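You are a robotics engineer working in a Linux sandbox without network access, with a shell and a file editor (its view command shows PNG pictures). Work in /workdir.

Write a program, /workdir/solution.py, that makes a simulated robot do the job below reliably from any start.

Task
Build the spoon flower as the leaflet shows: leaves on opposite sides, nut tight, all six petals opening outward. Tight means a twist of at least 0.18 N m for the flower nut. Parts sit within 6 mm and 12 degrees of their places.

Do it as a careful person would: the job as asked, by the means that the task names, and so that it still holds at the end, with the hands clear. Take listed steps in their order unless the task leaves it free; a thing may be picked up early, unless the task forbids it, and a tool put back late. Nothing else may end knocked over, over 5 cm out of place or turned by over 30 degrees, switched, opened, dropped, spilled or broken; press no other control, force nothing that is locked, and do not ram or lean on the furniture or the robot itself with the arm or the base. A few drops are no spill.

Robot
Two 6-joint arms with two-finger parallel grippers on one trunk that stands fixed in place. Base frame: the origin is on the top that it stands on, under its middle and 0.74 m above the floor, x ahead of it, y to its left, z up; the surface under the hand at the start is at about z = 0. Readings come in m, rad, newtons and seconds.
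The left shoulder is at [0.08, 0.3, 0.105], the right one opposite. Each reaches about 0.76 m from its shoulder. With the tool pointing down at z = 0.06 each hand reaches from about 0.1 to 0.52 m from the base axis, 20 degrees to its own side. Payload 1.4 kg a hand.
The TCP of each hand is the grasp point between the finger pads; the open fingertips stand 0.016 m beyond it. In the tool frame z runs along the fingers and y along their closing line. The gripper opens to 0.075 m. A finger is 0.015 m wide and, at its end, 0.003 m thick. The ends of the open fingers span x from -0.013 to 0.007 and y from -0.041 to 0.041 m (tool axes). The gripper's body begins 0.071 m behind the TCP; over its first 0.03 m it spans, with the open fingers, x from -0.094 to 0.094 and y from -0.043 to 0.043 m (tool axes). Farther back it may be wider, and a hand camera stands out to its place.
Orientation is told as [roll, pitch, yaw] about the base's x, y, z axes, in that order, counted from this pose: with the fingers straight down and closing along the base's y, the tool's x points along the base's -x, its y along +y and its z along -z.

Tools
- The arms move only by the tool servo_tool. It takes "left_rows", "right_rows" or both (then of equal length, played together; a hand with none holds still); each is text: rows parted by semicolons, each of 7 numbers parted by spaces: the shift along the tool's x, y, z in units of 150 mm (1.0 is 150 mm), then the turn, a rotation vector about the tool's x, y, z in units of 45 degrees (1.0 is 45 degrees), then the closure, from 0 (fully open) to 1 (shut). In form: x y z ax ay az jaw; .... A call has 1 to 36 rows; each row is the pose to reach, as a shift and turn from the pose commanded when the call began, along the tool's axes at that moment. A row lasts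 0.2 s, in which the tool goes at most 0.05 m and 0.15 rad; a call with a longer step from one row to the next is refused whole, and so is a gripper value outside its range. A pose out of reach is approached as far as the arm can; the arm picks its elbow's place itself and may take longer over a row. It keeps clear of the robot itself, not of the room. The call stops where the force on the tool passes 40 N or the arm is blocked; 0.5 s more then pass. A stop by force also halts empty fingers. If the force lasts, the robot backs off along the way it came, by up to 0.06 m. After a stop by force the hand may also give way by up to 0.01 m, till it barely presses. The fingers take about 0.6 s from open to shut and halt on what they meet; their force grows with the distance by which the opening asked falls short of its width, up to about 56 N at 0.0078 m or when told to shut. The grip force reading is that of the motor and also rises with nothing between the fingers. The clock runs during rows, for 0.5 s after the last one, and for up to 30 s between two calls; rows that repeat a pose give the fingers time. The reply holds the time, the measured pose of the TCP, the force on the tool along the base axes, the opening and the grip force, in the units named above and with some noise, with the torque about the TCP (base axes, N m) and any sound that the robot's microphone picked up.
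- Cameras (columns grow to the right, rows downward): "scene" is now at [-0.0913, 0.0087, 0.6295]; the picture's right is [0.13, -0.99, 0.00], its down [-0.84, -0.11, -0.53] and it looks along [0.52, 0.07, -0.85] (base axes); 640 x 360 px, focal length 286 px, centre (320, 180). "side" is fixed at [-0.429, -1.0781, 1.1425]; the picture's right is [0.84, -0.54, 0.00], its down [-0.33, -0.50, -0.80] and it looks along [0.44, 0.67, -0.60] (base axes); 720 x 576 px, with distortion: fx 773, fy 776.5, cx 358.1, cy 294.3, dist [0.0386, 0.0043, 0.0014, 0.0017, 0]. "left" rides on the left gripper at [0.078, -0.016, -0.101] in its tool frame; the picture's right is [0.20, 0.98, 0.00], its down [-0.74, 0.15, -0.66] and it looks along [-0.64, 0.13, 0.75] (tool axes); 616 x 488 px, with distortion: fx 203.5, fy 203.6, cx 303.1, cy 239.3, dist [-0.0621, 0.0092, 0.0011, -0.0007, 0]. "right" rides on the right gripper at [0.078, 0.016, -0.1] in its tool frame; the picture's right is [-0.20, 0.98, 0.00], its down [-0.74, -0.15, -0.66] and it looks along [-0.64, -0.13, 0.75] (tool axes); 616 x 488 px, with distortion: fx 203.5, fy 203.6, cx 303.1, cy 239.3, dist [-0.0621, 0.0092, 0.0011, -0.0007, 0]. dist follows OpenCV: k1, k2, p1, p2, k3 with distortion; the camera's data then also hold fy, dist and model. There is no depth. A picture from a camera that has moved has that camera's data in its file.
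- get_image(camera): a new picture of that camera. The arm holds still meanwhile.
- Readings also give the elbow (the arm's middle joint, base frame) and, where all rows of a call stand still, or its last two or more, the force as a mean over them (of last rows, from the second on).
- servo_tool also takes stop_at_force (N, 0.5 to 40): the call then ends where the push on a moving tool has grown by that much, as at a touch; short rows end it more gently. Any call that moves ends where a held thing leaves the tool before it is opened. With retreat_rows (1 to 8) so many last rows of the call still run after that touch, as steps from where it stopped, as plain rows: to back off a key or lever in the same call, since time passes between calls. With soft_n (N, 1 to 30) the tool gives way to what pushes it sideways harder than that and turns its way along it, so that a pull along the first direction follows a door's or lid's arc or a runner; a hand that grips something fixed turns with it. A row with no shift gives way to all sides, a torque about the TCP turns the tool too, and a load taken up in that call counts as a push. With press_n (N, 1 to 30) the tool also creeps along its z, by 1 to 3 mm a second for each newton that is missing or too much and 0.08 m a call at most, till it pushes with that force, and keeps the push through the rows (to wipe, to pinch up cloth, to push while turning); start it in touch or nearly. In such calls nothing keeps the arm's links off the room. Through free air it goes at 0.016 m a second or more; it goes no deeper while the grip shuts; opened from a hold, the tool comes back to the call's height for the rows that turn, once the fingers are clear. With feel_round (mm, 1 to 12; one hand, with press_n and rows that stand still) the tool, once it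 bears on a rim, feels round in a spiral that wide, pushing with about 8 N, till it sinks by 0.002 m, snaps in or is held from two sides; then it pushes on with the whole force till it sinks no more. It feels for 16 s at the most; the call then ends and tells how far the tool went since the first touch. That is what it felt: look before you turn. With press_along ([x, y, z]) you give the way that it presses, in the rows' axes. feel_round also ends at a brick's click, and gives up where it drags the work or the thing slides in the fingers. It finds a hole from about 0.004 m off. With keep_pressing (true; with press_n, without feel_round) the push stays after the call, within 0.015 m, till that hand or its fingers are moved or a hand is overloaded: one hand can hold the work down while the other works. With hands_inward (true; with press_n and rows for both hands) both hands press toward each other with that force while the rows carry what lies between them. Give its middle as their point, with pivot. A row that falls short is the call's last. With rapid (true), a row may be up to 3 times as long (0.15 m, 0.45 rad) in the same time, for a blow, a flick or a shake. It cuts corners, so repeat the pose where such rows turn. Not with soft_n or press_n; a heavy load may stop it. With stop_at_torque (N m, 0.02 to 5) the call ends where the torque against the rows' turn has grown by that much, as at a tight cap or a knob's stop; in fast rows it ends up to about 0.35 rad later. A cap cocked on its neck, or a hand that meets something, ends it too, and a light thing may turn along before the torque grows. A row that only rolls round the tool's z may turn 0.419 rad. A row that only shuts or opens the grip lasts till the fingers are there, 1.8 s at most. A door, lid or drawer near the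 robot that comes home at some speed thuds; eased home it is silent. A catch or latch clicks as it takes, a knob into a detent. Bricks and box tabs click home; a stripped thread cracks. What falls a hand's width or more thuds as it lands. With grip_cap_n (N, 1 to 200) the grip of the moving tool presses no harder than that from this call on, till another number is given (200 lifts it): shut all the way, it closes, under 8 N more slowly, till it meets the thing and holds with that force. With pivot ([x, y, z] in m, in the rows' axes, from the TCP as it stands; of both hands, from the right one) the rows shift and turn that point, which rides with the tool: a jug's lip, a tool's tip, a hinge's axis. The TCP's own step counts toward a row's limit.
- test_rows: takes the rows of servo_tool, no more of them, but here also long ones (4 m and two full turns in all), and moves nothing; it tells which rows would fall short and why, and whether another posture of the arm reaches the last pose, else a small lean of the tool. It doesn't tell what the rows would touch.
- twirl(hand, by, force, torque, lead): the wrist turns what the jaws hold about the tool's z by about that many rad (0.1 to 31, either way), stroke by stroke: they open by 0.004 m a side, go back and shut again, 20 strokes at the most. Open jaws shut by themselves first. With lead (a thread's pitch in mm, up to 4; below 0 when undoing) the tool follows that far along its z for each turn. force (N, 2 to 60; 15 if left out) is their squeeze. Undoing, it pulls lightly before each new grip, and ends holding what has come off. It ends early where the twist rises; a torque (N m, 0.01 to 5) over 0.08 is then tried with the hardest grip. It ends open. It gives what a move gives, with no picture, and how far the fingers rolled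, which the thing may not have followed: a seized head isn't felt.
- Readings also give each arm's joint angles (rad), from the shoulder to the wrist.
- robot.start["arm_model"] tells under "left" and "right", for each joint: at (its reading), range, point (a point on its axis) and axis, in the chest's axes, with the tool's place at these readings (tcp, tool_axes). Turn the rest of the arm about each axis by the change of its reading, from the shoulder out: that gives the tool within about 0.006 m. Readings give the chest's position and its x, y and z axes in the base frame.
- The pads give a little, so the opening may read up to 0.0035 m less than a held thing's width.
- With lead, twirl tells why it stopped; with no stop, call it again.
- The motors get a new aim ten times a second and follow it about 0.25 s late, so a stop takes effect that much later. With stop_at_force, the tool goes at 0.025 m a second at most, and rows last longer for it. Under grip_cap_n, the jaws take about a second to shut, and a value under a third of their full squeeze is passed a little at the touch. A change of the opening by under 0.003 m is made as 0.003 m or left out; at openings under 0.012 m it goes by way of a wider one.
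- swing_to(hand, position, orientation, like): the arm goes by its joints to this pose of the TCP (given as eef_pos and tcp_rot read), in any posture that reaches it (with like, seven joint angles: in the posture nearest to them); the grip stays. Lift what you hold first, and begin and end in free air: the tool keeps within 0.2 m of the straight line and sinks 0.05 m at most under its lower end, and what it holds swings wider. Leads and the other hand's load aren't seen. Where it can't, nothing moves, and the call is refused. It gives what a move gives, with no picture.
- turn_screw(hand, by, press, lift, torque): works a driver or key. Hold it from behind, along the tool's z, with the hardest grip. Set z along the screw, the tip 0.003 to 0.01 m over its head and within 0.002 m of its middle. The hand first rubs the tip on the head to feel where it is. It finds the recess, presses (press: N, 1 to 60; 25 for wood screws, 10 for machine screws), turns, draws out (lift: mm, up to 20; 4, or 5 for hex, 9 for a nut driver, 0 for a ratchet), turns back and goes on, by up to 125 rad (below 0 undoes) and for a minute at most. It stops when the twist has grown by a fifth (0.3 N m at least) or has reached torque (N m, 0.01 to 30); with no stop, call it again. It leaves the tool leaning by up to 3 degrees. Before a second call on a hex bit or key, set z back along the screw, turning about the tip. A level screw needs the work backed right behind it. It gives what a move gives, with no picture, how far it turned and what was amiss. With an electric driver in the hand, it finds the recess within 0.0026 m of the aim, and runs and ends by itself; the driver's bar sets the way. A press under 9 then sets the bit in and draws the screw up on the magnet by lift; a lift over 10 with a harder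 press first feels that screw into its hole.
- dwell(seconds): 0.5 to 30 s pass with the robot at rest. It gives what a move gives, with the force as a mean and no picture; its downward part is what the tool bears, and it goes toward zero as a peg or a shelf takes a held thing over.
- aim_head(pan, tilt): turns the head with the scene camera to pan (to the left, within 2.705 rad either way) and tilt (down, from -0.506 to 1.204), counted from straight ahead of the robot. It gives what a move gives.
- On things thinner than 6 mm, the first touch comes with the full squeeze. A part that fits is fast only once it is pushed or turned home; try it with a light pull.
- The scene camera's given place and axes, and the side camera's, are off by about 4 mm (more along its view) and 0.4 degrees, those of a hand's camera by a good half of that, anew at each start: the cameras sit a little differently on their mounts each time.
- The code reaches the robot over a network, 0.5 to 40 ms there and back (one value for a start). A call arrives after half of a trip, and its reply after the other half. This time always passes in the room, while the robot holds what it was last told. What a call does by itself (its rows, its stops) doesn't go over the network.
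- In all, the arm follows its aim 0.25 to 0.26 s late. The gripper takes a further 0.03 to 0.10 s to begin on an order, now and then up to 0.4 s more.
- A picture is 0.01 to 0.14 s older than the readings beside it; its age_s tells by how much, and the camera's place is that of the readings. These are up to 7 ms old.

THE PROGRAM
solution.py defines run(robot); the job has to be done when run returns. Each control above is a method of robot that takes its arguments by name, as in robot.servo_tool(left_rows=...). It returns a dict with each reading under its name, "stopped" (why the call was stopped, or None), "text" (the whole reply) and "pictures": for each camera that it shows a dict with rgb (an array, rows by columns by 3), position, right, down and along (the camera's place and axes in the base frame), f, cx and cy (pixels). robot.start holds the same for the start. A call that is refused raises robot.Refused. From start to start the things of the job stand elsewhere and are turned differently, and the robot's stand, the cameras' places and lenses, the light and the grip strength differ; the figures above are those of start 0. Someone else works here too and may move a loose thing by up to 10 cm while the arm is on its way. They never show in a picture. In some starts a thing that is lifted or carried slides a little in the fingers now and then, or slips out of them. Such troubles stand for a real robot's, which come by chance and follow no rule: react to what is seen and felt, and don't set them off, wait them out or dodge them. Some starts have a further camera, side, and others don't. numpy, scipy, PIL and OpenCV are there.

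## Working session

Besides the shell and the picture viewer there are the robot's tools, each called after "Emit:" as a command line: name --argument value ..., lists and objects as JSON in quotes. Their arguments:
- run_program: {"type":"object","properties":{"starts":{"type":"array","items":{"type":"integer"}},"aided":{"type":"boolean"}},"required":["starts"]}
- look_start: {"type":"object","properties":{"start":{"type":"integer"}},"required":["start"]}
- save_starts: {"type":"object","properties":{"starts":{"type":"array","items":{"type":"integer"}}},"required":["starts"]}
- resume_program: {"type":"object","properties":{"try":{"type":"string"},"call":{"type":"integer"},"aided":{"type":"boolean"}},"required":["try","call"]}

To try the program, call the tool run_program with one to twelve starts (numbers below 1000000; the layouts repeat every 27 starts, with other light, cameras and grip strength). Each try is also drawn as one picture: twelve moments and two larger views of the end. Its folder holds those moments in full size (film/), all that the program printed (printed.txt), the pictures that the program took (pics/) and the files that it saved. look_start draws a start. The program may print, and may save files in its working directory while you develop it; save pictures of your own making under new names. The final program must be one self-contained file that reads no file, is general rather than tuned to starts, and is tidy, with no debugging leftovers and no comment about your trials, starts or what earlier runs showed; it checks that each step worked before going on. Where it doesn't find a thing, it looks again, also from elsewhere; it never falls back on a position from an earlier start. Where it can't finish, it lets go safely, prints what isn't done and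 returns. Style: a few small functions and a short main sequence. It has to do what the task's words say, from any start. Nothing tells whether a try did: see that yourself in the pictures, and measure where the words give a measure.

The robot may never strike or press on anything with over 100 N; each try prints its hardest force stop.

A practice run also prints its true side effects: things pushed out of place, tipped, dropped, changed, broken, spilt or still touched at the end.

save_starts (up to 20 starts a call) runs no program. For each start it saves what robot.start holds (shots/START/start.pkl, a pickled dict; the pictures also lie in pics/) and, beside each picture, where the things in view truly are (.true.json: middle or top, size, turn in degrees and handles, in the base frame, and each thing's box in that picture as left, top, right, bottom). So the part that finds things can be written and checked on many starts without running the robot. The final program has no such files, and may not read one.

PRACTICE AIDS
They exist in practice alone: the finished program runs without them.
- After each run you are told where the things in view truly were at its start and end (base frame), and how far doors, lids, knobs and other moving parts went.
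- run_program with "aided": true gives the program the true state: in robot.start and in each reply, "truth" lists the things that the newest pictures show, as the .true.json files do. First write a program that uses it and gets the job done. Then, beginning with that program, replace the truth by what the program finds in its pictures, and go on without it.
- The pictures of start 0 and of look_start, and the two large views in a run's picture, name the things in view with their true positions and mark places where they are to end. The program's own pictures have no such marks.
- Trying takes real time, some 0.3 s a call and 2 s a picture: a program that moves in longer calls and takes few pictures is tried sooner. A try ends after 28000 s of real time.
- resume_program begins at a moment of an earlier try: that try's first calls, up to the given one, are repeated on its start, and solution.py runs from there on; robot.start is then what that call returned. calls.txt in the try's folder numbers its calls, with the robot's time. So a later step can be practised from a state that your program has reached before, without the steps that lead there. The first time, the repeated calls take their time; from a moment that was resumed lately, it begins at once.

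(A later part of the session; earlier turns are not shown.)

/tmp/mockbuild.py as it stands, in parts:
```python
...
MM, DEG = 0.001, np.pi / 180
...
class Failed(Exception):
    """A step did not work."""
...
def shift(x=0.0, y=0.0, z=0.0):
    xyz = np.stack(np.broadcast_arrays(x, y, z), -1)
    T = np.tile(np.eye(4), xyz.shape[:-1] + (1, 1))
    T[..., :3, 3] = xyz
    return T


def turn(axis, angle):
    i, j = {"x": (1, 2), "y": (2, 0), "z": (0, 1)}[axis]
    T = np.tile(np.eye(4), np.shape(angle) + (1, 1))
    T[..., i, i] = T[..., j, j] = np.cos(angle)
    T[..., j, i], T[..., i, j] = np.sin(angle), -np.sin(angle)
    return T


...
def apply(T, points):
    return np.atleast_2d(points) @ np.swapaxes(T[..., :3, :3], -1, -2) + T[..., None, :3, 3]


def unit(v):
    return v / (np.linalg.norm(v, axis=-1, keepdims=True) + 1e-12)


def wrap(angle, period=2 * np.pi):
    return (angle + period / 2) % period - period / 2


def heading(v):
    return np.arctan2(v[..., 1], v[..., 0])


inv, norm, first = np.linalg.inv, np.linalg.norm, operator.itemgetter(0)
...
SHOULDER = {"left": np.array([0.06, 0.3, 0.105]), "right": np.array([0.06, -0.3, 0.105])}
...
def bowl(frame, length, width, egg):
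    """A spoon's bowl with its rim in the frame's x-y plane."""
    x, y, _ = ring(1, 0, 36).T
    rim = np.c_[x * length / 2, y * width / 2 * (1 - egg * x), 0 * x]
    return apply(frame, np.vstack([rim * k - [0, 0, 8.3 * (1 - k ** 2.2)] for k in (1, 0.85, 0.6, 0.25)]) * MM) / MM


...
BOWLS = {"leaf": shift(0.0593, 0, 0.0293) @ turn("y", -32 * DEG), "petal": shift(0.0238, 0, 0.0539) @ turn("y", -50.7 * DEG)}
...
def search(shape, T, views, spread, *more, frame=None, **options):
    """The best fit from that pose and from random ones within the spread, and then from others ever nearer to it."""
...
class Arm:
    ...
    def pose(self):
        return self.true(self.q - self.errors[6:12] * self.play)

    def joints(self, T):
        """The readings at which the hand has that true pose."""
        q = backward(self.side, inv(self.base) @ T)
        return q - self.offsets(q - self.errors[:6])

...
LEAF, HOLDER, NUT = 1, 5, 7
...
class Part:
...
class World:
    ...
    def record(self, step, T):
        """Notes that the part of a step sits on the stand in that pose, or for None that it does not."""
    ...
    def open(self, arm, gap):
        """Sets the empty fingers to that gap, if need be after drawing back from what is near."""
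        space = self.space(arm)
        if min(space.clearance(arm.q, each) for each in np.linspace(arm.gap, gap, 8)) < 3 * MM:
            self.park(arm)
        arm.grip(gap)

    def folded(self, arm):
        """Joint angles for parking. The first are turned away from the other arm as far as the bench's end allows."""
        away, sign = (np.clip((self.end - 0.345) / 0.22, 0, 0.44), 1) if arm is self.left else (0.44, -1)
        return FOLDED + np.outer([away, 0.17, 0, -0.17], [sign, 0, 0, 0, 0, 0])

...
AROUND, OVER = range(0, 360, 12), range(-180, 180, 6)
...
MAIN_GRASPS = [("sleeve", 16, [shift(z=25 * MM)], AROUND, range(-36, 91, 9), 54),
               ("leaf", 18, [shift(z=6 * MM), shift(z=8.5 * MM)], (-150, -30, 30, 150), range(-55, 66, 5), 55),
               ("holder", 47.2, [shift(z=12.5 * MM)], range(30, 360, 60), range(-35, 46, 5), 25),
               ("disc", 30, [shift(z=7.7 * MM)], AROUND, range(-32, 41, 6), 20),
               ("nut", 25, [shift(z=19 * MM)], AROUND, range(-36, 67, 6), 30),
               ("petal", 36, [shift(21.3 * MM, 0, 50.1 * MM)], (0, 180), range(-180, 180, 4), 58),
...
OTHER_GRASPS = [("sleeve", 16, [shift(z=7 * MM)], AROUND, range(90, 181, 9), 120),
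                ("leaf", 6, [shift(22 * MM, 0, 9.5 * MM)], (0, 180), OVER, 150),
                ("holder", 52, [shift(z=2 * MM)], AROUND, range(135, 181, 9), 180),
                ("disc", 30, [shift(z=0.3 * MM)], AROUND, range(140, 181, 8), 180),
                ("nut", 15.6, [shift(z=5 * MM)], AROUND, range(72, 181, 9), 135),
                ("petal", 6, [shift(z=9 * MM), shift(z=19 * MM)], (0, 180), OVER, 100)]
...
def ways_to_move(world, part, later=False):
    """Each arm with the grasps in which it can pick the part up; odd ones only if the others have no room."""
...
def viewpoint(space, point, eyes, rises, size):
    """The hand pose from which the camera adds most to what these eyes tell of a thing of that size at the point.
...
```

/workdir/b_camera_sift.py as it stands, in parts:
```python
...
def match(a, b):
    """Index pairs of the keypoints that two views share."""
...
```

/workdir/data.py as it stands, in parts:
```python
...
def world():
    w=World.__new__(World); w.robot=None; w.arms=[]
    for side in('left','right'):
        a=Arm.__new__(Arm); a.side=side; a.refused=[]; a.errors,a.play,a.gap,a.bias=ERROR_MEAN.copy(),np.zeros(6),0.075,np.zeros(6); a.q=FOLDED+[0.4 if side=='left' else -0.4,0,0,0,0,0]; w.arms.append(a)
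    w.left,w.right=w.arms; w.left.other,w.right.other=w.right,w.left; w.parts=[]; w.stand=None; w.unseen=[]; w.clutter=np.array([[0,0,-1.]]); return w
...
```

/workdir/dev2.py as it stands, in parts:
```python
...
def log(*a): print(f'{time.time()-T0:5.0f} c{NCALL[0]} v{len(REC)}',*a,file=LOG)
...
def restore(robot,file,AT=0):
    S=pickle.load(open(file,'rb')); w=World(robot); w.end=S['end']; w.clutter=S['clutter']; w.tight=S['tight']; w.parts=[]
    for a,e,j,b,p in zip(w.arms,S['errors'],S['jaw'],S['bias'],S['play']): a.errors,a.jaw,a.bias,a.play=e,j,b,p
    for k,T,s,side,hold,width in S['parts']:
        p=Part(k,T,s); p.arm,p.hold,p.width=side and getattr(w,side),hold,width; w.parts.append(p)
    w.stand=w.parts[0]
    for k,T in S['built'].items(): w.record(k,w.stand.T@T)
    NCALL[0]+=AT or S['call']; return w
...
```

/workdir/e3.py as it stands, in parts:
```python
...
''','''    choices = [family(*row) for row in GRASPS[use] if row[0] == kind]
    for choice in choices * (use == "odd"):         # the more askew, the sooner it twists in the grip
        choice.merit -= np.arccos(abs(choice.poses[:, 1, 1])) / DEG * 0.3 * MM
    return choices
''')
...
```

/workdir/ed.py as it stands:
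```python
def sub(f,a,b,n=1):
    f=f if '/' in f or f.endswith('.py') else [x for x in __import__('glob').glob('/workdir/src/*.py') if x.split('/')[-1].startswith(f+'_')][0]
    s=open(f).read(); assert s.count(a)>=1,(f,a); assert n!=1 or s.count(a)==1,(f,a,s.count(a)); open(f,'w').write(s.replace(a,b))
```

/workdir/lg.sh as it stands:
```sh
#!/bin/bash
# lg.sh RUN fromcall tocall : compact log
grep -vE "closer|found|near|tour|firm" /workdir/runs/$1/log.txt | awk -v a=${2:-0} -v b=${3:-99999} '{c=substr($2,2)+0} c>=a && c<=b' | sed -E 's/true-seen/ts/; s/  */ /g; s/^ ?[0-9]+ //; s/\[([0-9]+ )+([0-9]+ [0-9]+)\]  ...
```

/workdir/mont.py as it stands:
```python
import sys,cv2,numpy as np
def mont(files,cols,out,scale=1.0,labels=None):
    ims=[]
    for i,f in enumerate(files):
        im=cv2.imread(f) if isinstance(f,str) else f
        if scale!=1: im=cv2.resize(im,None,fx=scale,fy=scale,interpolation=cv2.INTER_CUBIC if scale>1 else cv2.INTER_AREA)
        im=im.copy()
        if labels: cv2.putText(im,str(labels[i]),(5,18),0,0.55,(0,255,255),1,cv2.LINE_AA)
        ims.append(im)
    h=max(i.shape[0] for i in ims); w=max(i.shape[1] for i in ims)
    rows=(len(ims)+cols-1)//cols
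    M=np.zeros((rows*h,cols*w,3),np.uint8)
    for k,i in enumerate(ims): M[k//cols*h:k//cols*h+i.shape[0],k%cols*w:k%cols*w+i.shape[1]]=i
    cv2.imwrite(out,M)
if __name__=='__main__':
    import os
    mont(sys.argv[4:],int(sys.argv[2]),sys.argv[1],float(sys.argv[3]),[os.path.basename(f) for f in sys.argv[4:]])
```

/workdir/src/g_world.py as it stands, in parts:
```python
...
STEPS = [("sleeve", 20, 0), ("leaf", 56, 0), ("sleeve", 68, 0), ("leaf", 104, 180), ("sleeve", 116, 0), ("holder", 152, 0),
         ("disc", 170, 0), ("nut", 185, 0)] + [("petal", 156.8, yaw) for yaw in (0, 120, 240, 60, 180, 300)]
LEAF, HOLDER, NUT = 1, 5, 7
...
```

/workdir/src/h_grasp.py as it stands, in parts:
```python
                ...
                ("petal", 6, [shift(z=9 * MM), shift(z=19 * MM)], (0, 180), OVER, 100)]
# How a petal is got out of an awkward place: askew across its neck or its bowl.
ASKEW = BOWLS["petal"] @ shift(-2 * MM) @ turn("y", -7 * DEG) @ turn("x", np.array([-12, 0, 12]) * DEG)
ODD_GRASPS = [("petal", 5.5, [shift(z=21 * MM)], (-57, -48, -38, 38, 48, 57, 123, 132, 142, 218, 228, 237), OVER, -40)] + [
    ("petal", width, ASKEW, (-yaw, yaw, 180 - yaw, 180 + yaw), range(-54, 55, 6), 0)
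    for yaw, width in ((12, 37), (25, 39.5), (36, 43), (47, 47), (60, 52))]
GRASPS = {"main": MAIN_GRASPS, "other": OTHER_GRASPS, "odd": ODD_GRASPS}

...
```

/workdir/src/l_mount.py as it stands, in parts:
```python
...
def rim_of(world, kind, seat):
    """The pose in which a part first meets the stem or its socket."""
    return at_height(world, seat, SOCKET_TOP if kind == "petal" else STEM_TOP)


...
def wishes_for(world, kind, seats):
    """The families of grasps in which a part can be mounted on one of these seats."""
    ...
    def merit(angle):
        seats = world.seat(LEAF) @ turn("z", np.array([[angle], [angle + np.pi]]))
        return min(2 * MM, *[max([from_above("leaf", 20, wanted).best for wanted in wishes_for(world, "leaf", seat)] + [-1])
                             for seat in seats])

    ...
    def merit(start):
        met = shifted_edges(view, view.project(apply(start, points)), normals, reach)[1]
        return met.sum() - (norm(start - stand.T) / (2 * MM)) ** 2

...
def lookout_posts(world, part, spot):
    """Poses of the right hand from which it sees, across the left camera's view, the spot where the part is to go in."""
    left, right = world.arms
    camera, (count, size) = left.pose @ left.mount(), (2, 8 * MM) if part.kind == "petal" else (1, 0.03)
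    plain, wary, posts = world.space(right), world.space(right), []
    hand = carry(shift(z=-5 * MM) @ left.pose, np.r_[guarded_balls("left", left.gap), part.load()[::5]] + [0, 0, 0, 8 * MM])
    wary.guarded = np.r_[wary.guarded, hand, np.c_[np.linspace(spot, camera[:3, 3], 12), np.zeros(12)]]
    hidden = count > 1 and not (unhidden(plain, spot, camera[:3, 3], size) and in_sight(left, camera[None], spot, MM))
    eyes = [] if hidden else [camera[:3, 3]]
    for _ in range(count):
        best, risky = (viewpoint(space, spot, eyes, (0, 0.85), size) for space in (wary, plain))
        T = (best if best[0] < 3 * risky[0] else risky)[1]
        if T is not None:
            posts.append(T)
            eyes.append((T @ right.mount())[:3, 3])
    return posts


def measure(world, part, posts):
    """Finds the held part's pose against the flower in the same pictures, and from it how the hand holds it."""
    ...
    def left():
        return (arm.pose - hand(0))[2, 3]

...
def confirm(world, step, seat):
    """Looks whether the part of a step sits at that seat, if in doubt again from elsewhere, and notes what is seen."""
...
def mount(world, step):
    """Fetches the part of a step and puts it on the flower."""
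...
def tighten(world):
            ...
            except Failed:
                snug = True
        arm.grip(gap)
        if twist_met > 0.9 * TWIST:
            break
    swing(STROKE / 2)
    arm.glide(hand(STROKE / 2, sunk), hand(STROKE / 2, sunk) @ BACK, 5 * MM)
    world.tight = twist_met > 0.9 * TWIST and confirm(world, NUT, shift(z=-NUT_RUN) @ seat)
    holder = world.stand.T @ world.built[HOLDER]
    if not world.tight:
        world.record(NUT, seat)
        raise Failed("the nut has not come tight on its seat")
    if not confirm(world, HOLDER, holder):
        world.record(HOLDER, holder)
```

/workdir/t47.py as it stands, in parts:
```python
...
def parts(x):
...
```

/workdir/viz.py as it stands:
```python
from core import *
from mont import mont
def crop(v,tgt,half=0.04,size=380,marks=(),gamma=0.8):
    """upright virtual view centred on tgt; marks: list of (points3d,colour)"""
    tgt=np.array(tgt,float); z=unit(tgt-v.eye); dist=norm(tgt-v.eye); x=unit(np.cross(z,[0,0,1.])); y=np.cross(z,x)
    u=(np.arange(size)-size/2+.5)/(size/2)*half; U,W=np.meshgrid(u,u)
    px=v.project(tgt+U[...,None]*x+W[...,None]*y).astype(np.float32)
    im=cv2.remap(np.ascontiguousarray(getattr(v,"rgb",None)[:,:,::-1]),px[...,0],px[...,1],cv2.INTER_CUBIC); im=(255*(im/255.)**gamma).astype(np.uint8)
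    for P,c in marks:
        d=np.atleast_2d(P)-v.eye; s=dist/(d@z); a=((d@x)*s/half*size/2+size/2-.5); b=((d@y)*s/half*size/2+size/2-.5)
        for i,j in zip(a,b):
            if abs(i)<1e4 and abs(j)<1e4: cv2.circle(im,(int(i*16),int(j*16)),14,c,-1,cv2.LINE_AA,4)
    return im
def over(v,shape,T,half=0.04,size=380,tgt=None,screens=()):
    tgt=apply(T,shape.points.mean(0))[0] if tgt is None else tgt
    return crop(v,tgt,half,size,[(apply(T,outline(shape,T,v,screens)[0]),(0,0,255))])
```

```bash
cd /workdir; cat src/e_arm.py; sed -n 1,145p src/a_base.py; cat ed.py build.py x1.py
```

```text
# ---------------------------------------------------------------- arms

WIGGLE = np.array([0.4, 0.42, -0.7, 0.8, 0.8, 0.8]) * DEG   # twice this, to and fro, just frees the joints from friction
STIFFNESS = np.array([80, 80, 80, 10, 10, 10])              # of the joints, in N m per rad


class Arm:
    """An arm, with the model that turns its readings into true poses."""

    def __init__(self, robot, side):
        self.robot, self.side, self.other = robot, side, None
        self.errors, self.play = ERROR_MEAN.copy(), np.zeros(6)
        self.q, self.jaw = None, 0.0
        self.refused = []               # joint angles that it was not allowed to reach
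        self.read(robot.start)
        self.resume()

    def read(self, reply):
        T = shift(*reply[self.side + "_eef_pos"])
        T[:3, :3] = Rotation.from_euler("xyz", reply[self.side + "_tcp_rot"]).as_matrix()
        q = backward(self.side, T @ DOWN)
        if self.q is not None:
            self.play = np.clip(self.play + np.where(abs(q - self.q) > 0.1 * DEG, q - self.q, 0) / (0.25 * DEG), -1, 1)
        self.q, self.gap, self.reply = q, reply[self.side + "_finger_gap"], reply

    def halted(self, reply):
        """Takes the pose in that reply to be the commanded one, till the next way through free air makes sure of it."""
        self.read(reply)
        self.command, self.bias, self.sure = forward(self.side, self.q), np.zeros(6), False

    def resume(self):
        """Makes the present pose the commanded one."""
        self.halted(self.reply)
        angles = Rotation.from_matrix((self.command @ DOWN)[:3, :3]).as_euler("xyz")
        with contextlib.suppress(self.robot.Refused):
            self.read(self.robot.swing_to(hand=self.side, position=self.command[:3, 3].tolist(), orientation=angles.tolist()))
            self.sure = True

    @property
    def base(self):
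        return shift(*SHOULDER[self.side]) @ twist(self.errors[13:19]) @ shift(*-SHOULDER[self.side])

    def mount(self):
        return MOUNT[self.side] @ twist(self.errors[-6:])

    def offsets(self, q):
        return self.errors[:6] + self.errors[12] * sag(self.side, q)

    def true(self, q):
        return self.base @ forward(self.side, q + self.offsets(q))

    @property
    def pose(self):
        return self.true(self.q - self.errors[6:12] * self.play)

    def joints(self, T):
        """The readings at which the hand has that true pose."""
        q = backward(self.side, inv(self.base) @ T)
        return q - self.offsets(q - self.errors[:6])

    def send(self, path, **options):
        """Commands one set of joint angles a row."""
        for at in range(0, len(path), 36):
            poses = forward(self.side, np.clip(path[at:at + 36], LOW, HIGH))
            rows = [np.r_[untwist(T) / np.repeat([0.15, np.pi / 4], 3), self.jaw] for T in inv(self.command) @ poses]
            text = "; ".join(" ".join(f"{x:.7f}" for x in row) for row in rows)
            self.read(self.robot.servo_tool(**{self.side + "_rows": text}, **options))
            self.command = poses[-1]
            stop, short = self.reply["stopped"], any("out of reach" in key for key in self.reply)
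            self.refused += [path[-1]] * short
            if stop:
                self.other.halted(self.reply)
            if stop or short:
                self.resume()
                raise Failed(f"the {self.side} arm {stop}") if stop else Blocked(f"the {self.side} arm fell short")

    def steps(self, goal, stride=1.0):
        """The way from here to these joint angles, cut into rows."""
        T = forward(self.side, np.linspace(self.q, goal, 12))
        moves = np.array([untwist(step) for step in inv(T[:-1]) @ T[1:]])
        size = 11 * max(norm(moves[:, :3], axis=1).max() / 0.04, norm(moves[:, 3:], axis=1).max() / 0.125)
        return np.linspace(self.q, goal, int(size / stride) + 2)

    def travel(self, goal, clearance=None):
        """Goes straight to these joint angles, slowly where there is little room, and leads by as much as friction holds back."""
        rows = self.steps(goal)
        room = ndimage.minimum_filter1d(clearance(rows), 3) if clearance else np.ones(len(rows))
        time = np.cumsum(0.03 / room.clip(0.008, 0.03))
        share = np.interp(np.linspace(time[0], time[-1], int(time[-1] - time[0]) + 2), time, np.linspace(0, 1, len(rows)))
        lead = np.clip(goal - self.q, -abs(WIGGLE), abs(WIGGLE)) - self.bias
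        self.send(self.q + np.outer(np.r_[share, 1, 1], goal - self.q) + lead, rapid=True)
        if not self.sure and room[-1] > 12 * MM:
            self.resume()

    def wiggle(self, path, strength=2.3, fade=4):
        """Follows the path with a slight tremble, which frees the joints from friction and then dies away."""
        if slack(path[-1]) < 0:
            raise Failed(f"the {self.side} arm does not reach that far")
        sizes = np.r_[np.full(len(path), strength), np.linspace(strength, 1.4, fade + 1)[1:], 0]
        path = np.array(list(path) + [path[-1]] * (fade + 1))
        size = WIGGLE + [0, abs(sag(self.side, path[-1])[1]), 0, 0, 0, 0]     # a loaded shoulder has more friction
        self.send(path - self.bias + np.outer(sizes * (-1.0) ** np.arange(-len(sizes), 0), size), rapid=True)
        self.play = np.zeros(6)

    def settle(self, T, within=0.6 * MM, tries=3):
        """Brings the hand, in free air, exactly to a pose nearby."""
        for _ in range(tries):
            q = self.joints(T)
            self.wiggle(self.steps(q, 0.3)[1:], 3.1, 10)
            self.bias = np.clip(self.bias + 0.5 * (self.q - q), -1.6 * DEG, 1.6 * DEG)
            if norm((self.pose - T)[:3, 3]) < within:
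                break
        self.sure &= abs(self.bias).max() < 1.6 * DEG

    def glide(self, start, end, step=2 * MM, strength=2.3):
        """Moves the hand slowly along a straight line."""
        move = untwist(inv(start) @ end)
        n = max(2, int(np.ceil(max(norm(move[:3]) / step, norm(move[3:]) / (15 * step)))))
        self.wiggle(self.joints(np.array([start @ twist(move * (i + 1) / n) for i in range(n)])), strength)

    def press(self, T, point, force):
        """With the hand in that pose, pushes a point of it straight down for a moment.
        A command that merely lay lower would push it sideways as well."""
        q = self.joints(T)
        give = (adjoint(shift(*-point)) @ jacobian(self.side, q))[2] / STIFFNESS
        self.wiggle(q - np.outer(force * np.minimum(np.arange(1, 10) / 4, 1), give))
        self.send([self.q])

    def grip(self, gap, force=200):
        """Opens the fingers to that gap, or for 0 shuts them with that force."""
        self.jaw = float(np.clip(1 - gap / 0.075, 0, 1))
        self.send([backward(self.side, self.command)] * (2 if gap else 6), grip_cap_n=force)
"""Builds the spoon flower of the leaflet."""
import contextlib
import copy
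import functools
import itertools
import operator

import cv2
import numpy as np
from scipy import ndimage
from scipy.linalg import block_diag
from scipy.spatial import ConvexHull, cKDTree
from scipy.spatial.transform import Rotation

MM, DEG = 0.001, np.pi / 180
RNG = np.random.default_rng(0)


class Failed(Exception):
    """A step did not work."""


class Blocked(Failed):
    """There is no free way."""


# ---------------------------------------------------------------- poses: 4 x 4 matrices or stacks of them

def shift(x=0.0, y=0.0, z=0.0):
    xyz = np.stack(np.broadcast_arrays(x, y, z), -1)
    T = np.tile(np.eye(4), xyz.shape[:-1] + (1, 1))
    T[..., :3, 3] = xyz
    return T


def turn(axis, angle):
    i, j = {"x": (1, 2), "y": (2, 0), "z": (0, 1)}[axis]
    T = np.tile(np.eye(4), np.shape(angle) + (1, 1))
    T[..., i, i] = T[..., j, j] = np.cos(angle)
    T[..., j, i], T[..., i, j] = np.sin(angle), -np.sin(angle)
    return T


def twist(v):
    """The pose with shift v[:3] and rotation vector v[3:]."""
    T = shift(*v[:3])
    T[:3, :3] = Rotation.from_rotvec(v[3:]).as_matrix()
    return T


def untwist(T):
    return np.r_[T[:3, 3], Rotation.from_matrix(T[:3, :3]).as_rotvec()]


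def adjoint(T):
    """The matrix that turns small twists in that frame into twists in the base frame."""
    R = T[:3, :3]
    return np.block([[R, np.cross(T[:3, 3], R.T).T], [np.zeros((3, 3)), R]])


def apply(T, points):
    return np.atleast_2d(points) @ np.swapaxes(T[..., :3, :3], -1, -2) + T[..., None, :3, 3]


def unit(v):
    return v / (np.linalg.norm(v, axis=-1, keepdims=True) + 1e-12)


def wrap(angle, period=2 * np.pi):
    return (angle + period / 2) % period - period / 2


def heading(v):
    return np.arctan2(v[..., 1], v[..., 0])


inv, norm, first = np.linalg.inv, np.linalg.norm, operator.itemgetter(0)
DOWN = turn("y", np.pi)


def pointing(yaw, tilt):
    """A hand with level closing line whose fingers lean from straight down toward yaw."""
    return turn("z", yaw) @ turn("y", -np.asarray(tilt)) @ DOWN


# ---------------------------------------------------------------- kinematics

SHOULDER = {"left": np.array([0.06, 0.3, 0.105]), "right": np.array([0.06, -0.3, 0.105])}
LINKS = [shift(x=0.02), shift(z=0.264), shift(-0.06, 0, 0.245), shift(z=0.074), shift(), shift(0.044, 0, 0.1662)]
AXES = "zyyyxz"
LOW = np.array([-2.5, -1.535, 0.55, -1.535, -1.42, -2.059])
HIGH = np.array([2.5, 2.059, 3.054, 1.535, 1.42, 2.059])
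LINK_WEIGHED, LINK_MASSES = np.array([1, 2, 4, 5]), np.array([1.4, 1, 0.8, 0.8])
LINK_CENTRES = np.array([(0, 0, 0.13, 1), (-0.03, 0, 0.12, 1), (0, 0, 0, 1), (0.015, 0, 0.08, 1)])


def frames(side, q):
    """The frames of the six joints and of the tool."""
    T, out = shift(*SHOULDER[side]), []
    for j in range(6):
        out.append(T @ turn(AXES[j], q[..., j]))
        T = out[-1] @ LINKS[j]
    return out + [T]


def forward(side, q):
    return frames(side, q)[-1]


def backward(side, T):
    """Joint angles for tool poses; out of reach they lie outside the limits."""
    wrist = (T @ inv(LINKS[5]))[..., :3, 3] - SHOULDER[side]
    base = heading(wrist)
    M = turn("z", -base) @ T
    pitch = wrap(np.arctan2(M[..., 0, 2], M[..., 2, 2]) - 2) + 2
    r = np.hypot(wrist[..., 0], wrist[..., 1]) - 0.02 - 0.074 * np.sin(pitch)
    z = wrist[..., 2] - 0.074 * np.cos(pitch)
    upper, fore = 0.264, np.hypot(0.245, 0.06)
    bend = np.arccos(np.clip((r * r + z * z - upper ** 2 - fore ** 2) / (2 * upper * fore), -1, 1))
    lean = np.arctan2(r, z) - np.arctan2(fore * np.sin(bend), upper + fore * np.cos(bend))
    elbow = bend + np.arctan2(0.06, 0.245)
    return np.stack([base, lean, elbow, pitch - lean - elbow, -np.arcsin(np.clip(M[..., 1, 2], -1, 1)),
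                     np.arctan2(M[..., 1, 0], M[..., 1, 1])], -1)


def slack(q):
    """How far the joints are from their limits, and the wrist from the first joint's axis."""
    lean, fore, pitch = np.moveaxis(np.cumsum(q[..., 1:4], -1), -1, 0)
    radius = 0.02 + 0.264 * np.sin(lean) + 0.245 * np.sin(fore) - 0.06 * np.cos(fore) + 0.074 * np.sin(pitch)
    return np.minimum(np.minimum(q - LOW, HIGH - q).min(-1), 5 * (radius - 0.06))


def jacobian(side, q):
    """The twist of the hand for each joint."""
    return np.array([adjoint(F)[:, 3 + "xyz".index(axis)] for F, axis in zip(frames(side, q), AXES)]).T


def sag(side, q):
    """The pattern in which the joints give under the arm's weight."""
    F = np.stack(frames(side, q)[:6], -3)
    lever = (F[..., None, LINK_WEIGHED, :2, :] @ LINK_CENTRES[..., None])[..., 0] - F[..., None, :2, 3]
    moment = (lever * (LINK_MASSES * (np.arange(6)[:, None] <= LINK_WEIGHED))[..., None]).sum(-2)
    axis = np.stack([F[..., j, :2, "xyz".index(AXES[j])] for j in range(6)], -2)
    torque = 9.81 * (axis[..., 1] * moment[..., 0] - axis[..., 0] * moment[..., 1])
    return torque * np.array([0, 0.05, 0.1, 0.25, 0.7, 0]) * DEG
def sub(f,a,b,n=1):
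    f=f if '/' in f or f.endswith('.py') else [x for x in __import__('glob').glob('/workdir/src/*.py') if x.split('/')[-1].startswith(f+'_')][0]
    s=open(f).read(); assert s.count(a)>=1,(f,a); assert n!=1 or s.count(a)==1,(f,a,s.count(a)); open(f,'w').write(s.replace(a,b))
import glob,sys
def text(extra=''):
    return '\n\n'.join(open(f).read() for f in sorted(glob.glob('/workdir/src/*.py')))+extra
if __name__=='__main__':
    extra=''.join('\n\n'+open(f).read() for f in sys.argv[1:])
    open('/workdir/solution.py','w').write(text(extra))
TROUBLES=[]
_survey=survey
def survey(world):
    _survey(world); kinds=[STEPS[s][0] for s in world.to_do()]
    for kind in set(kinds):
        if len(world.loose(kind))<kinds.count(kind): log('MISSING',kind,kinds.count(kind)-len(world.loose(kind)))
_free=free_hands
def free_hands(world):
    TROUBLES.append(1)
    if len(TROUBLES)>9: raise Stop()
    _free(world)
_run=run
def run(robot):
    try: _run(robot)
    except Stop: print('dev stop')
    except Exception: log(traceback.format_exc()); print('CRASH')
    dump('end'); log('END',sorted(WORLD[0].built),WORLD[0].tight,'cpu',round(time.process_time()),'MB',__import__('resource').getrusage(0).ru_maxrss//1024)
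```

```bash
cd /workdir; cp -r src old/src_v14; cat > e1.py <<'EOF'
from ed import *
sub('h','''# How a petal is got out of an awkward place: askew across its neck or its bowl.
ASKEW = BOWLS["petal"] @ shift(-2 * MM) @ turn("y", -7 * DEG) @ turn("x", np.array([-12, 0, 12]) * DEG)
ODD_GRASPS = [("petal", 5.5, [shift(z=21 * MM)], (-57, -48, -38, 38, 48, 57, 123, 132, 142, 218, 228, 237), OVER, -40)] + [
    ("petal", width, ASKEW, (-yaw, yaw, 180 - yaw, 180 + yaw), range(-54, 55, 6), 0)
    for yaw, width in ((12, 37), (25, 39.5), (36, 43), (47, 47), (60, 52))]
''','''# How it is got out of an awkward place: from any side, end to end, or askew across its neck or its bowl.
ASKEW = BOWLS["petal"] @ shift(-2 * MM) @ turn("y", -7 * DEG) @ turn("x", np.array([-12, 0, 12]) * DEG)
ODD_GRASPS = [(*row[:4], OVER[::2], 90) for row in MAIN_GRASPS + OTHER_GRASPS if row[0] != "petal"] + [
    ("sleeve", 36, [shift(z=18 * MM) @ turn("x", np.pi / 2)], (0, 180), OVER, 90),
    ("leaf", 35.7, [BOWLS["leaf"] @ shift(-2.5 * MM)], (0, 180), OVER, 30),
    ("petal", 5.5, [shift(z=21 * MM)], range(0, 360, 9), OVER, 90)] + [
    ("petal", width, ASKEW, (-yaw, yaw, 180 - yaw, 180 + yaw), range(-54, 55, 6), 0)
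    for yaw, width in ((12, 37), (25, 39.5), (36, 43), (47, 47), (60, 52))]
''')
sub('h','''    for choice in choices * (use == "odd"):         # the more askew, the sooner it twists in the grip
        choice.merit -= np.arccos(abs(choice.poses[:, 1, 1])) / DEG * 0.3 * MM
''','''    for choice in choices * (use == "odd" and kind == "petal"):     # held askew, the neck may twist and the bowl spring out
        choice.merit -= np.arccos(abs(choice.poses[:, 1, 1]).clip(max=1)) / DEG * (0.5 if choice.width > 0.01 else 0.1) * MM
''')
sub('g','for yaw in (0, 120, 240, 60, 180, 300)]','for yaw in (0, 120, 240, 60, 300, 180)]')
sub('l','''    holder = world.stand.T @ world.built[HOLDER]
    if not world.tight:
        world.record(NUT, seat)
        raise Failed("the nut has not come tight on its seat")
    if not confirm(world, HOLDER, holder):
''','''    if not world.tight:
        world.record(NUT, seat)
        raise Failed("the nut has not come tight on its seat")
    holder = world.stand.T @ world.built[HOLDER]
    far = heading(-apply(inv(holder), SHOULDER["right"])[0])    # the first petal goes where others would hide it most
    holder = holder @ turn("z", far - wrap(far, np.pi / 3))
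    if not confirm(world, HOLDER, holder):
''')
EOF
python3 e1.py; cat > t70.py <<'EOF'
"""lookout posts for each socket: t70.py DUMP [offset]"""
from show import *
import time
w=restore(sys.argv[1]); off=float(sys.argv[2])*DEG if len(sys.argv)>2 else 0
holder=w.stand.T@w.built[HOLDER]; far=heading(-apply(inv(holder),SHOULDER['right'])[0]); w.record(HOLDER,holder@turn('z',far-wrap(far,np.pi/3)+off))
w.parts=w.parts[:3]; w.right.gap=0.02; w.right.q=w.folded(w.right)[0]
for step in range(8,14):
    seat=w.seat(step); out=[]
    for wanted in wishes_for(w,'petal',seat[None]):
        for k in 0,len(wanted.poses)//3:
            p=Part('petal',seat); p.arm,p.hold,p.width=w.left,inv(wanted.poses[k]),wanted.width; rim=rim_of(w,'petal',seat)
            w.left.q=w.left.joints(shift(z=0.01)@rim@wanted.poses[k]); w.left.gap=wanted.width; w.parts.append(p); t=time.time()
            spot=rim[:3,3]+[0,0,0.005]; posts=lookout_posts(w,p,spot); w.parts.remove(p)
            eyes=[(w.left.pose@w.left.mount())[:3,3]]+[(T@w.right.mount())[:3,3] for T in posts]
            out.append(f"{wanted.width/MM:.0f}:{wanted.merit[k]/MM:.0f} "+','.join(f'{norm(e-spot)*100:.0f}/{np.arccos(unit(e-spot)@unit(eyes[0]-spot))/DEG:.0f}' for e in eyes[1:]))
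    print(step,round(heading(seat[:3,0])/DEG),' | '.join(out),flush=True); w.record(step,seat)
EOF
(OMP_NUM_THREADS=1 timeout 500 python3 t70.py runs/060_start157/mount8.pkl > o1.txt 2>&1 &  OMP_NUM_THREADS=1 timeout 500 python3 t70.py runs/060_start146/mount8.pkl > o2.txt 2>&1; wait); cat o1.txt o2.txt
```

```text
8 88 36:4  | 36:4  | 7:2  | 7:2 
9 -152 36:4 29/74,26/65 | 36:3 22/68,26/68 | 7:4 22/27,25/68 | 7:4 41/70,26/47
10 -32 36:3 29/108,42/67 | 36:3 22/64,27/109 | 7:3 46/32,39/28 | 7:2 48/20,50/44
11 148 7:4 28/39,28/44 | 7:3 44/15,30/23
12 28 36:2 31/67 | 36:1 
13 -92 7:4 33/60,30/56 | 7:3 35/71,32/80
8 85 7:3 15/38,14/33 | 7:2 48/43,19/17
9 -155 36:4 21/92,20/85 | 36:3 20/103,18/34 | 7:4 11/50,21/80 | 7:4 12/46,17/55
10 -35 36:4 18/82,21/113 | 36:4 16/51,16/135 | 7:1 48/52,46/48 | 7:1 45/55,38/19
11 145 7:4 17/22,19/54 | 7:3 26/26,33/40
12 25 36:2 28/72,30/35 | 36:1 22/82,28/71
13 -95 7:3 26/105,19/38 | 7:3 19/55,29/84
```

```bash
cd /workdir; cat > e1.py <<'EOF'
from ed import *
sub('l','''    """Poses of the right hand from which it sees, across the left camera's view, the spot where the part is to go in."""
''','''    """Poses of the right hand from which it sees, across the left camera's view, the spot where the part is to go in.
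    If that is hidden from all of them, it looks at the part higher up."""
''')
sub('l','''    for _ in range(count):
        best, risky = (viewpoint(space, spot, eyes, (0, 0.85), size) for space in (wary, plain))
        T = (best if best[0] < 3 * risky[0] else risky)[1]
        if T is not None:
''','''    for rise in np.array([0, 0, 0, 10, 20, 35, 35, 50]) * MM:
        best, risky = (viewpoint(space, spot + [0, 0, rise], eyes, (0, 0.85), size) for space in (wary, plain))
        T = (best if best[0] < 3 * risky[0] else risky)[1]
        if T is not None:
''')
sub('l','''            eyes.append((T @ right.mount())[:3, 3])
    return posts
''','''            eyes.append((T @ right.mount())[:3, 3])
        if len(posts) == count:
            break
    return posts
''')
EOF
python3 e1.py; (OMP_NUM_THREADS=1 timeout 500 python3 t70.py runs/060_start157/mount8.pkl > o1.txt 2>&1 &  OMP_NUM_THREADS=1 timeout 500 python3 t70.py runs/060_start157/mount8.pkl 30 > o2.txt 2>&1; wait); cat o1.txt o2.txt; cat > t71.py <<'EOF'
"""ease of parts in dumps"""
from show import *
import time
for f in sys.argv[1:]:
    w=restore(f); out=[]
    for p in w.parts[3:]:
        t=time.time(); ways=ways_to_move(w,p); a,c=max(ways,key=lambda x:x[1].best)
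        if c.best<-0.002: out.append(f"{p.kind}{(p.middle/MM).round().astype(int)} {c.best/MM:.1f} {a.side} w{c.width/MM:.1f}"+(f" ask{np.arccos(abs(c.poses[0,1,1]))/DEG:.0f} tilt{np.arccos(-(p.T@c.poses[0])[2,2])/DEG:.0f}" if len(c.poses) else '')+f" {time.time()-t:.1f}s")
    print(f,' | '.join(out),flush=True)
EOF
OMP_NUM_THREADS=1 timeout 500 python3 t71.py runs/060_start142/fail1147.pkl runs/060_start157/fail749.pkl runs/060_start136/survey0.pkl runs/060_start136/mount13.pkl
```

```text
8 88 36:4 38/44,50/18 | 36:4 30/42,47/28 | 7:2 34/59,38/95 | 7:2 27/33,45/68
9 -152 36:4 28/76,34/70 | 36:3 24/68,28/68 | 7:4 32/70,32/61 | 7:4 39/66,25/88
10 -32 36:3 24/69,30/108 | 36:3 24/70,25/109 | 7:3 32/23,40/24 | 7:2 44/10,32/15
11 148 7:4 32/40,28/47 | 7:3 34/17,27/16
12 28 36:2 46/66,45/43 | 36:1 30/64,34/27
13 -92 7:4 20/33,34/62 | 7:3 31/73,26/77
8 118 7:3 32/39,39/35 | 7:3 27/31,35/27
9 -122 36:4 33/27,30/32 | 36:3 35/29,46/31 | 7:4 24/50,26/54 | 7:4 30/90,34/45
10 -2 36:4 28/72,37/52 | 36:4 27/87,34/49
11 178 36:3 25/55,23/58 | 36:2 24/85,27/88 | 7:4 22/43,29/58 | 7:3 30/67,29/61
12 58 36:2 30/40,34/40 | 36:1 48/41,33/32
13 -62 7:3 34/43,28/57 | 7:3 35/42,27/53
runs/060_start142/fail1147.pkl petal[486 138   8] -14.1 left w6.0 ask0 tilt40 0.6s
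runs/060_start157/fail749.pkl 
runs/060_start136/survey0.pkl petal[406 569  10] -3.1 left w5.5 ask27 tilt18 0.2s | petal[465 606  -1] -10.6 left w5.5 ask45 tilt76 0.1s
runs/060_start136/mount13.pkl 
```

```bash
cd /workdir; cat > t72.py <<'EOF'
import glob,re,sys,collections
for pat in sys.argv[1:]:
  for f in sorted(glob.glob(f'runs/{pat}/log.txt')):
    out=[];cur=None;pv=0
    for l in open(f):
        m=re.match(r' *\d+ c(\d+) v(\d+) (.*)',l)
        if not m: continue
        v=int(m[2]); t=m[3].strip()
        if t.startswith('MOUNT'): step=t.split()[1]
        if t.startswith('enter'): cur=[step,'']; out.append(cur)
        if t.startswith('measure'): cur[1]+=str(v-pv); y=re.search(r'yaw (-?\d+)',t)
        pv=v
    print(f.split('/')[1],' '.join(f'{s}:{x}' for s,x in out))
EOF
python3 t72.py '058*' '060*'
```

```text
058_start111 0:22222 1:2222222 2:222 3:222 4:222 5:2222 6:2222222 7:2222 8:33333 9:3333 10:3333 11:3333
058_start112 0:222 1:222 2:222 3:2222 4:222 5:2222 6:222 7:2222 8:333 9:333333 10:3333 11:3333 12:333
058_start118 0:222 1:2222 2:222 3:222 4:222 5:222 6:222 7:222 8:333 9:33333333 10:333 11:333 12:333 13:33333
058_start120 0:2222 1:2222 2:22222 3:222 4:22222 5:2222 6:222 7:2222 8:3333 9:333333 10:3333 11:33333 12:33333 13:333
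058_start123 0:222 1:2222 2:222 3:222222 4:2222222 5:222 6:222 7:222 8:333 9:333333
058_start124 0:222 1:222 2:222 3:222 4:222 5:222 6:22222 7:222 8:33333 9:33333333 10:3333 11:333 12:3333 13:3333
058_start126 0:2222 1:22222 2:222 3:22222 4:222 5:222 6:222 7:222 8:333 9:3333 10:333 11:3333 12:3333 13:3333333
058_start131 0:222 1:222222 2:222 3:222222 4:222 5:222222 6:22222 7: 7:
058_start134 0:222 1:22222222 2:222 3:222 4:222 5:2222 6:2222 7:2222 8:3333 9:3333 10:333333 11:3333333 12:333 13:333
060_start135 0:222 1:222 2:222 3:222 4:222 5:22222 6:22222 7:222 8:333 9:333333 10:3333333 11:333 12:333 13:333333
060_start136 0:222 1:222 2:222 3:22222 4:222 5:222 6:222 7:222 8:333 9:3333 10:3333 11:333 12:333333333
060_start137 0:2222 1:22222 2:222 3:222222 4:22222 5:222 6:222222 7:222 8:333 9:3333 10:333 11:33333333 12:3333333333 13:333
060_start140 0:222 1:2222 2:222 3:2222 4:222 5:2222 6:2222 7:2222 8:333 9:3333 10:33333 11:3333 12:333 13:3333
060_start141 0:222 1:22222222 2:222 3:222222 4:222 5:22222 6:2222 7:2222 8:3333 9: 9:33333333333 10:33333 11:333333 12:33333 13:333333
060_start142 0:22222 1:222 2:222 3:222222 3:2222
060_start146 0:2222 1:2222 2:22222 3:22222 4:222 5:2222 6:222 7:222 8:3333333333 9:333 10:3333 11:33333333 12:33333333 13:11111111111 13:11111 13:22222222222222222
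060_start154 0:222 1:2222 2:222 3:2222 4:22222 5:2222 6:2222 7:2222 8:33333 9:333 10:333 11:333 12:333333 13:333
060_start157 0:222 1:222222222222222222222 2:222 3:2222 4:2222 5:2222 6:222 7:2222 8:33 8:333333333333333 9:3333 10:3333 11:333
```

```bash
cd /workdir; W=170 ./lg.sh 060_start157 | awk '/MOUNT 1 leaf/,/MOUNT 2/' | head -50; W=170 ./lg.sh 060_start157 | awk '/MOUNT 8 petal/,/MOUNT 9/' | head -50
```

```text
c229 v56 MOUNT 1 leaf
c229 v56 better place left 1
c229 v56 take left leaf [498.51 358.24 21.68] tilt 20 rel 35 merit 5.8
c246 v57 closed [70 70] gap 17.4 moved [ 0.41 0.04 0.41 0.11 0.07 -0.15] miss [-0.25 -0. -1.16]
c247 v57 put left [238.32 68.83 3.08]
c257 v57 take left leaf [247.61 111.4 11.55] tilt 43 rel 25 merit 5.5
c270 v58 closed [60 60] gap 17.3 moved [-0.84 0.95 -0.16 0.34 -0.12 -0.84] miss [ 0.03 -0. -0.07]
c274 v58 enter [ 28.47 14.12 67.21 80.74 -12.5 -27.44]
c281 v60 [28 30] [ 1.29 -0.43 6.88 -0.44 -0.36 -0.13] hold [ 0.3 0. 0.8 -0. 0. -0. ] ts [-1.36 -0.24 -0.68] yaw -91.0/-91 tilt 2/0.6
c284 v62 [30 31] [-5.06 3.27 0.64 0.76 1.49 0.01] hold [-3.7 -0.1 5.2 -0. -1.8 0. ] ts [-3.72 -4.84 2.81] yaw -91.0/-90 tilt 2/1.7
c290 v64 [30 35] [ 3.89 -3.68 7.74 0.32 0.4 0.08] hold [ 3.3 0.7 -5.2 0. -0.6 0. ] ts [ 0.08 -1.37 -0.04] yaw -91.0/-90 tilt 1/0.5
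c296 v66 [31 31] [-2.17 0.86 0.04 -0.28 -0.12 0.25] hold [-1. 0.1 2.2 0. -0. -0. ] ts [-0.86 -2.61 1.32] yaw -91.0/-90 tilt 0/0.3
c301 v68 [26 26] [-2.64 1.52 1.53 -0.12 -0.07 -0.02] hold [-1.9 -0.1 3.2 0. -0. -0. ] ts [-3.28 -4.05 3.87] yaw -91.0/-90 tilt 0/0.1
c304 v68 P [-0.4 -1. -0.8]
c306 v70 [26 25] [ 4.58 -2.69 1.23 -0.34 -0.24 -0.11] hold [ 2.4 0.2 -4.8 0. -0. 0. ] ts [-0.04 -1.92 0.05] yaw -91.0/-91 tilt 0/0.4
c313 v72 [31 33] [-3.55 2.94 0.53 0.08 0.08 0.05] hold [-2.2 -0.6 5. -0. -0.2 -0. ] ts [-2.67 -4.89 3.96] yaw -91.0/-90 tilt 0/0.1
c319 v74 [29 33] [ 3.92 -3.69 9.42 -0.02 -0.14 0.11] hold [ 3. 0.8 -6.4 -0. 0.2 0. ] ts [ 0.93 -0.56 -1.07] yaw -91.0/-90 tilt 0/0.1
c325 v76 [24 27] [-2.79 3.2 0.22 -0.06 0.05 -0.02] hold [-2.6 -0.6 4.4 -0. -0.2 0. ] ts [-1.94 -4.13 2.25] yaw -91.0/-90 tilt 0/0.1
c331 v78 [29 36] [-2.83 1.78 0.43 0.09 0.09 -0.07] hold [-1.3 -0. 4.3 -0. -0.1 0. ] ts [-3.42 -6.17 6.07] yaw -91.0/-90 tilt 0/0.1
c334 v78 P [-0.7 0. -0.2]
c336 v80 [30 29] [ 2.55 -2.73 2.39 -0.17 -0.19 0.14] hold [ 1.4 0.5 -5. 0. 0.2 0. ] ts [-1.12 -3.94 1.92] yaw -91.0/-90 tilt 0/0.3
c343 v82 [61 59] [ 3.07 -1.05 6.9 0.13 0.1 -0.06] hold [ 1.1 0.2 -2.6 -0. -0. 0. ] ts [-0.54 -2.29 -0.4 ] yaw -91.0/-90 tilt 0/0.2
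c349 v84 [63 58] [-0.26 1.89 0.72 -0.13 -0.08 -0.14] hold [-1.3 -0.6 3.1 -0. -0. 0. ] ts [-2.56 -3.67 1.66] yaw -91.0/-91 tilt 0/0.2
c355 v86 [59 59] [ 2.78 -2.16 4.83 -0.27 -0.13 0.01] hold [ 1.3 0.5 -2.6 -0. -0. 0. ] ts [-0.65 -2.68 -0.47] yaw -91.0/-90 tilt 0/0.3
c361 v88 [26 33] [-2.53 3.3 1.14 0.4 0.48 0.04] hold [-2.2 -1.3 5.8 -0. -0.4 0. ] ts [-3.89 -5.7 4.62] yaw -91.0/-90 tilt 0/0.6
c364 v88 P [ 0.4 -0.3 -2.8]
c366 v90 [29 28] [ 6.37 -4.66 0.79 -0.45 -0.41 0.09] hold [ 4. 2. -7.1 -0. 0. -0. ] ts [ 0.75 -0.22 -0.63] yaw -91.0/-90 tilt 1/0.6
c373 v92 [31 26] [-4.41 4.63 1.17 0.23 0.36 0.04] hold [-3.5 -1. 4.6 0. -0.5 -0. ] ts [-2.31 -4.62 2.51] yaw -91.0/-90 tilt 0/0.4
c379 v94 [31 35] [-2.67 3.48 0.16 -0.26 -0.27 0.05] hold [-2.2 -0.4 4.6 -0. 0.3 -0. ] ts [-5.35 -7.14 6.09] yaw -91.0/-90 tilt 1/0.4
c385 v96 [27 33] [ 7.55 -4.65 12.34 -0.04 -0.18 0.03] hold [ 5.6 1.5 -10.4 -0. 0.3 -0. ] ts [ 0.96 0.05 -2.03] yaw -91.0/-90 tilt 0/0.2
c391 v98 [64 58] [-1.71 3.82 0.46 -0.02 -0.07 -0.07] hold [-1.2 -0.9 3.1 0. -0. 0. ] ts [-0.5 -2.1 0.93] yaw -91.0/-91 tilt 0/0.1
c394 v98 P [-0.5 1.2 -3. ]
c396 v100 [70 59] [-1. 0.22 -4.03 -0.58 -0.06 0.1 ] hold [ 0.1 0.2 -0.5 -0. -0. 0. ] ts [-0.24 -1.41 0.42] yaw -91.0/-90 tilt 1/0.6
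c404 v100 lowered [-1.36 -0.2 50.21 -0.52 0.09 -0. ] [-2.5 -3.1 -2.8 -3.2 -3.5 -2.9 -2.5 -2.3]
c415 v102 mounted 219
c415 v102 MOUNT 2 sleeve
c1312 v251 MOUNT 8 petal
c1312 v251 better place left 3
c1312 v251 take left petal [385.08 664.71 18.34] tilt 40 rel 90 merit 7.5
c1330 v252 closed [64 63] gap 4.8 moved [-0.11 0.13 0.23 0.07 -0.13 -0.18] miss [0.94 0. 1.66]
c1331 v252 put left [276.38 14.92 16.84]
c1339 v252 take right petal [234.9 22.62 8.07] tilt 40 rel 90 merit 11.0
c1358 v253 closed [35 36] gap 4.9 moved [ 0.17 -0.56 0.39 -0.29 -0.1 0.27] miss [0.07 0. 0.31]
c1359 v253 hand over
c1359 v253 meeting 11 [221.67 177.56 119.5 ] rel 90 0.007 0
c1374 v254 closed [19 54] gap 6.5 moved [ 3.5 2.53 -3.16 2.18 0.29 -0.46] miss [ 1.28 -0. 0.04]
c1393 v258 inspect [61 57 58 59 61 60 54 62 57] hold [-4. 0.8 -3.3 1. -3.6 -2.4] ts [-0.85 1.39 -0.54] yaw -53.0/-54 tilt 71/70.4 34
c1398 v258 enter [ 31.86 -38.46 146.26 -10.44 -23.51 -36.55]
c1406 v261 [41 44] [ 0.6 5.61 9.33 5.31 -1.14 -0.15] hold [ 0.5 -0.9 0.4 -3. 4.3 0.9] ts [ 3.06 0.62 -1.18] yaw 148.0/148 tilt 1/5.4
c1412 v264 [53 47] [-2.58 -5.47 3.6 -0.21 1.59 5.93] hold [ 1.4 0.2 1.6 -4.5 -3.9 -1.5] ts [ 0.05 -0.96 -0.63] yaw 148.0/154 tilt 5/1.6
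c1420 v267 FAILED in the petal has swung in the grip ['measure'] [42 46 47 45 49 49 48 42] []
c1438 v271 inspect [61 61 58 52 60 61 53 60 61] hold [ 0.1 0.1 -4.9 -0.1 2.4 -1.8] ts [ 0.44 -0.24 -0.4 ] yaw 57.0/57 tilt 27/26.6 32
c1443 v271 enter [ 31.41 -37.86 145.14 -9.94 -25.34 -36.25]
c1452 v274 [55 46] [ 0.02 -0.76 9.51 1.61 0.1 -1.07] hold [0.2 0.2 3.3 0. 1.8 0. ] ts [ 0.01 0.92 -1.07] yaw 149.0/147 tilt 1/1.6
c1461 v277 [51 40] [ 0.29 -0.89 3.26 0.63 0.06 -0.38] hold [-0.1 0.2 1.3 0. 0.7 0. ] ts [-0.37 -0.56 -0.85] yaw 150.0/147 tilt 2/0.6
c1471 v280 [58 33] [ 0.29 -0.32 2.08 0.62 -1.67 -1.77] hold [ 1.6 -0.4 1.9 0.9 1.4 1.7] ts [-1.31 -0.86 -0.27] yaw 150.0/146 tilt 2/1.8
c1474 v280 P [-0.7 -0.3 -0.6]
c1479 v283 [58 43] [ 0.28 1.27 -2.14 -0.31 0. 0.25] hold [ 0.1 -0.1 -1.2 -0. -0.5 0. ] ts [-0.8 0.01 0.53] yaw 152.0/148 tilt 2/0.3
c1482 v283 P [-0.8 -1. 1.2]
c1487 v286 [58 39] [-0.99 0.78 -1.81 -0.94 0.12 0.59] hold [ 0.4 -1. -0.9 -0. -0.8 -0. ] ts [-0.79 -0.31 0.25] yaw 152.0/148 tilt 2/0.9
c1497 v289 [59 34] [ 1.82 -1.28 2.82 0.06 -0.12 -0.04] hold [-1.3 1. 1.5 -0. -0.1 0. ] ts [-0.11 -1.23 0.53] yaw 151.0/148 tilt 1/0.1
c1506 v292 [54 38] [-1.03 0.55 3.78 0.2 -0.04 -0.11] hold [ 0.2 -0.4 -0.7 -0. 0.1 -0. ] ts [-1.56 -1.29 -0.4 ] yaw 151.0/148 tilt 1/0.2
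c1513 v295 [59 42] [-0.44 0.95 3.8 -0.24 -0.05 0.25] hold [ 0.2 -0.1 -1.3 0. -0.4 -0. ] ts [-0.64 0.11 -0.43] yaw 151.0/148 tilt 1/0.2
c1522 v298 [47 42] [-0.67 0.21 3.63 -0.27 0.1 0.24] hold [ 0.5 -0.2 -0.7 -0. -0.3 -0. ] ts [-0.13 1.55 0.79] yaw 151.0/148 tilt 1/0.3
c1525 v298 P [-0.1 0.6 1.1]
c1531 v301 [57 46] [ 0.36 0.27 -0.42 0.74 -0.26 -0.4 ] hold [ 0.1 -0.4 0.3 -0. 0.6 -0. ] ts [-0.91 0.43 -0.28] yaw 151.0/147 tilt 0/0.8
c1541 v304 [58 53] [ 1.58 -2.11 6.54 -1.06 0.22 0.55] hold [-0.9 0.1 0.7 -0. -1.1 -0. ] ts [-1.07 -0.11 -1.06] yaw 151.0/148 tilt 1/1.1
c1551 v307 [57 39] [ 1.21 -1.31 3.76 -0.15 -0.12 0.06] hold [-0.2 -0.2 0.8 -0. -0.4 -0. ] ts [-0.55 -1.78 -0.41] yaw 150.0/148 tilt 0/0.2
c1560 v310 [55 48] [ 1.26 0.66 4.86 -1.17 -0.03 1.08] hold [ 0.1 -0.3 -2.2 -0. -1.5 -0. ] ts [-0.86 -0.28 -1.47] yaw 150.0/149 tilt 1/1.2
c1563 v310 P [ 0.5 -0.7 1.1]
c1569 v313 [52 44] [ 0.52 0.59 -1.59 0.27 0.06 -0.56] hold [ 0.9 0.9 0.4 -0. 0.5 -0. ] ts [-0.29 -0.28 -0. ] yaw 149.0/147 tilt 1/0.3
c1572 v313 P [ 0.9 -0.7 -2. ]
c1578 v316 [50 43] [ 0.41 0.8 -5.57 1.11 -0.04 -0.71] hold [-0.2 0.1 0.9 -0. 0.8 -0. ] ts [-0.66 -0.53 -1.05] yaw 149.0/147 tilt 2/1.1
c1580 v316 lowered [ 0.31 0.23 -0.97 0.26 -0.16 -0.04] [1.1 0.5]
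c1589 v318 mounted 556
c1589 v318 MOUNT 9 petal
```

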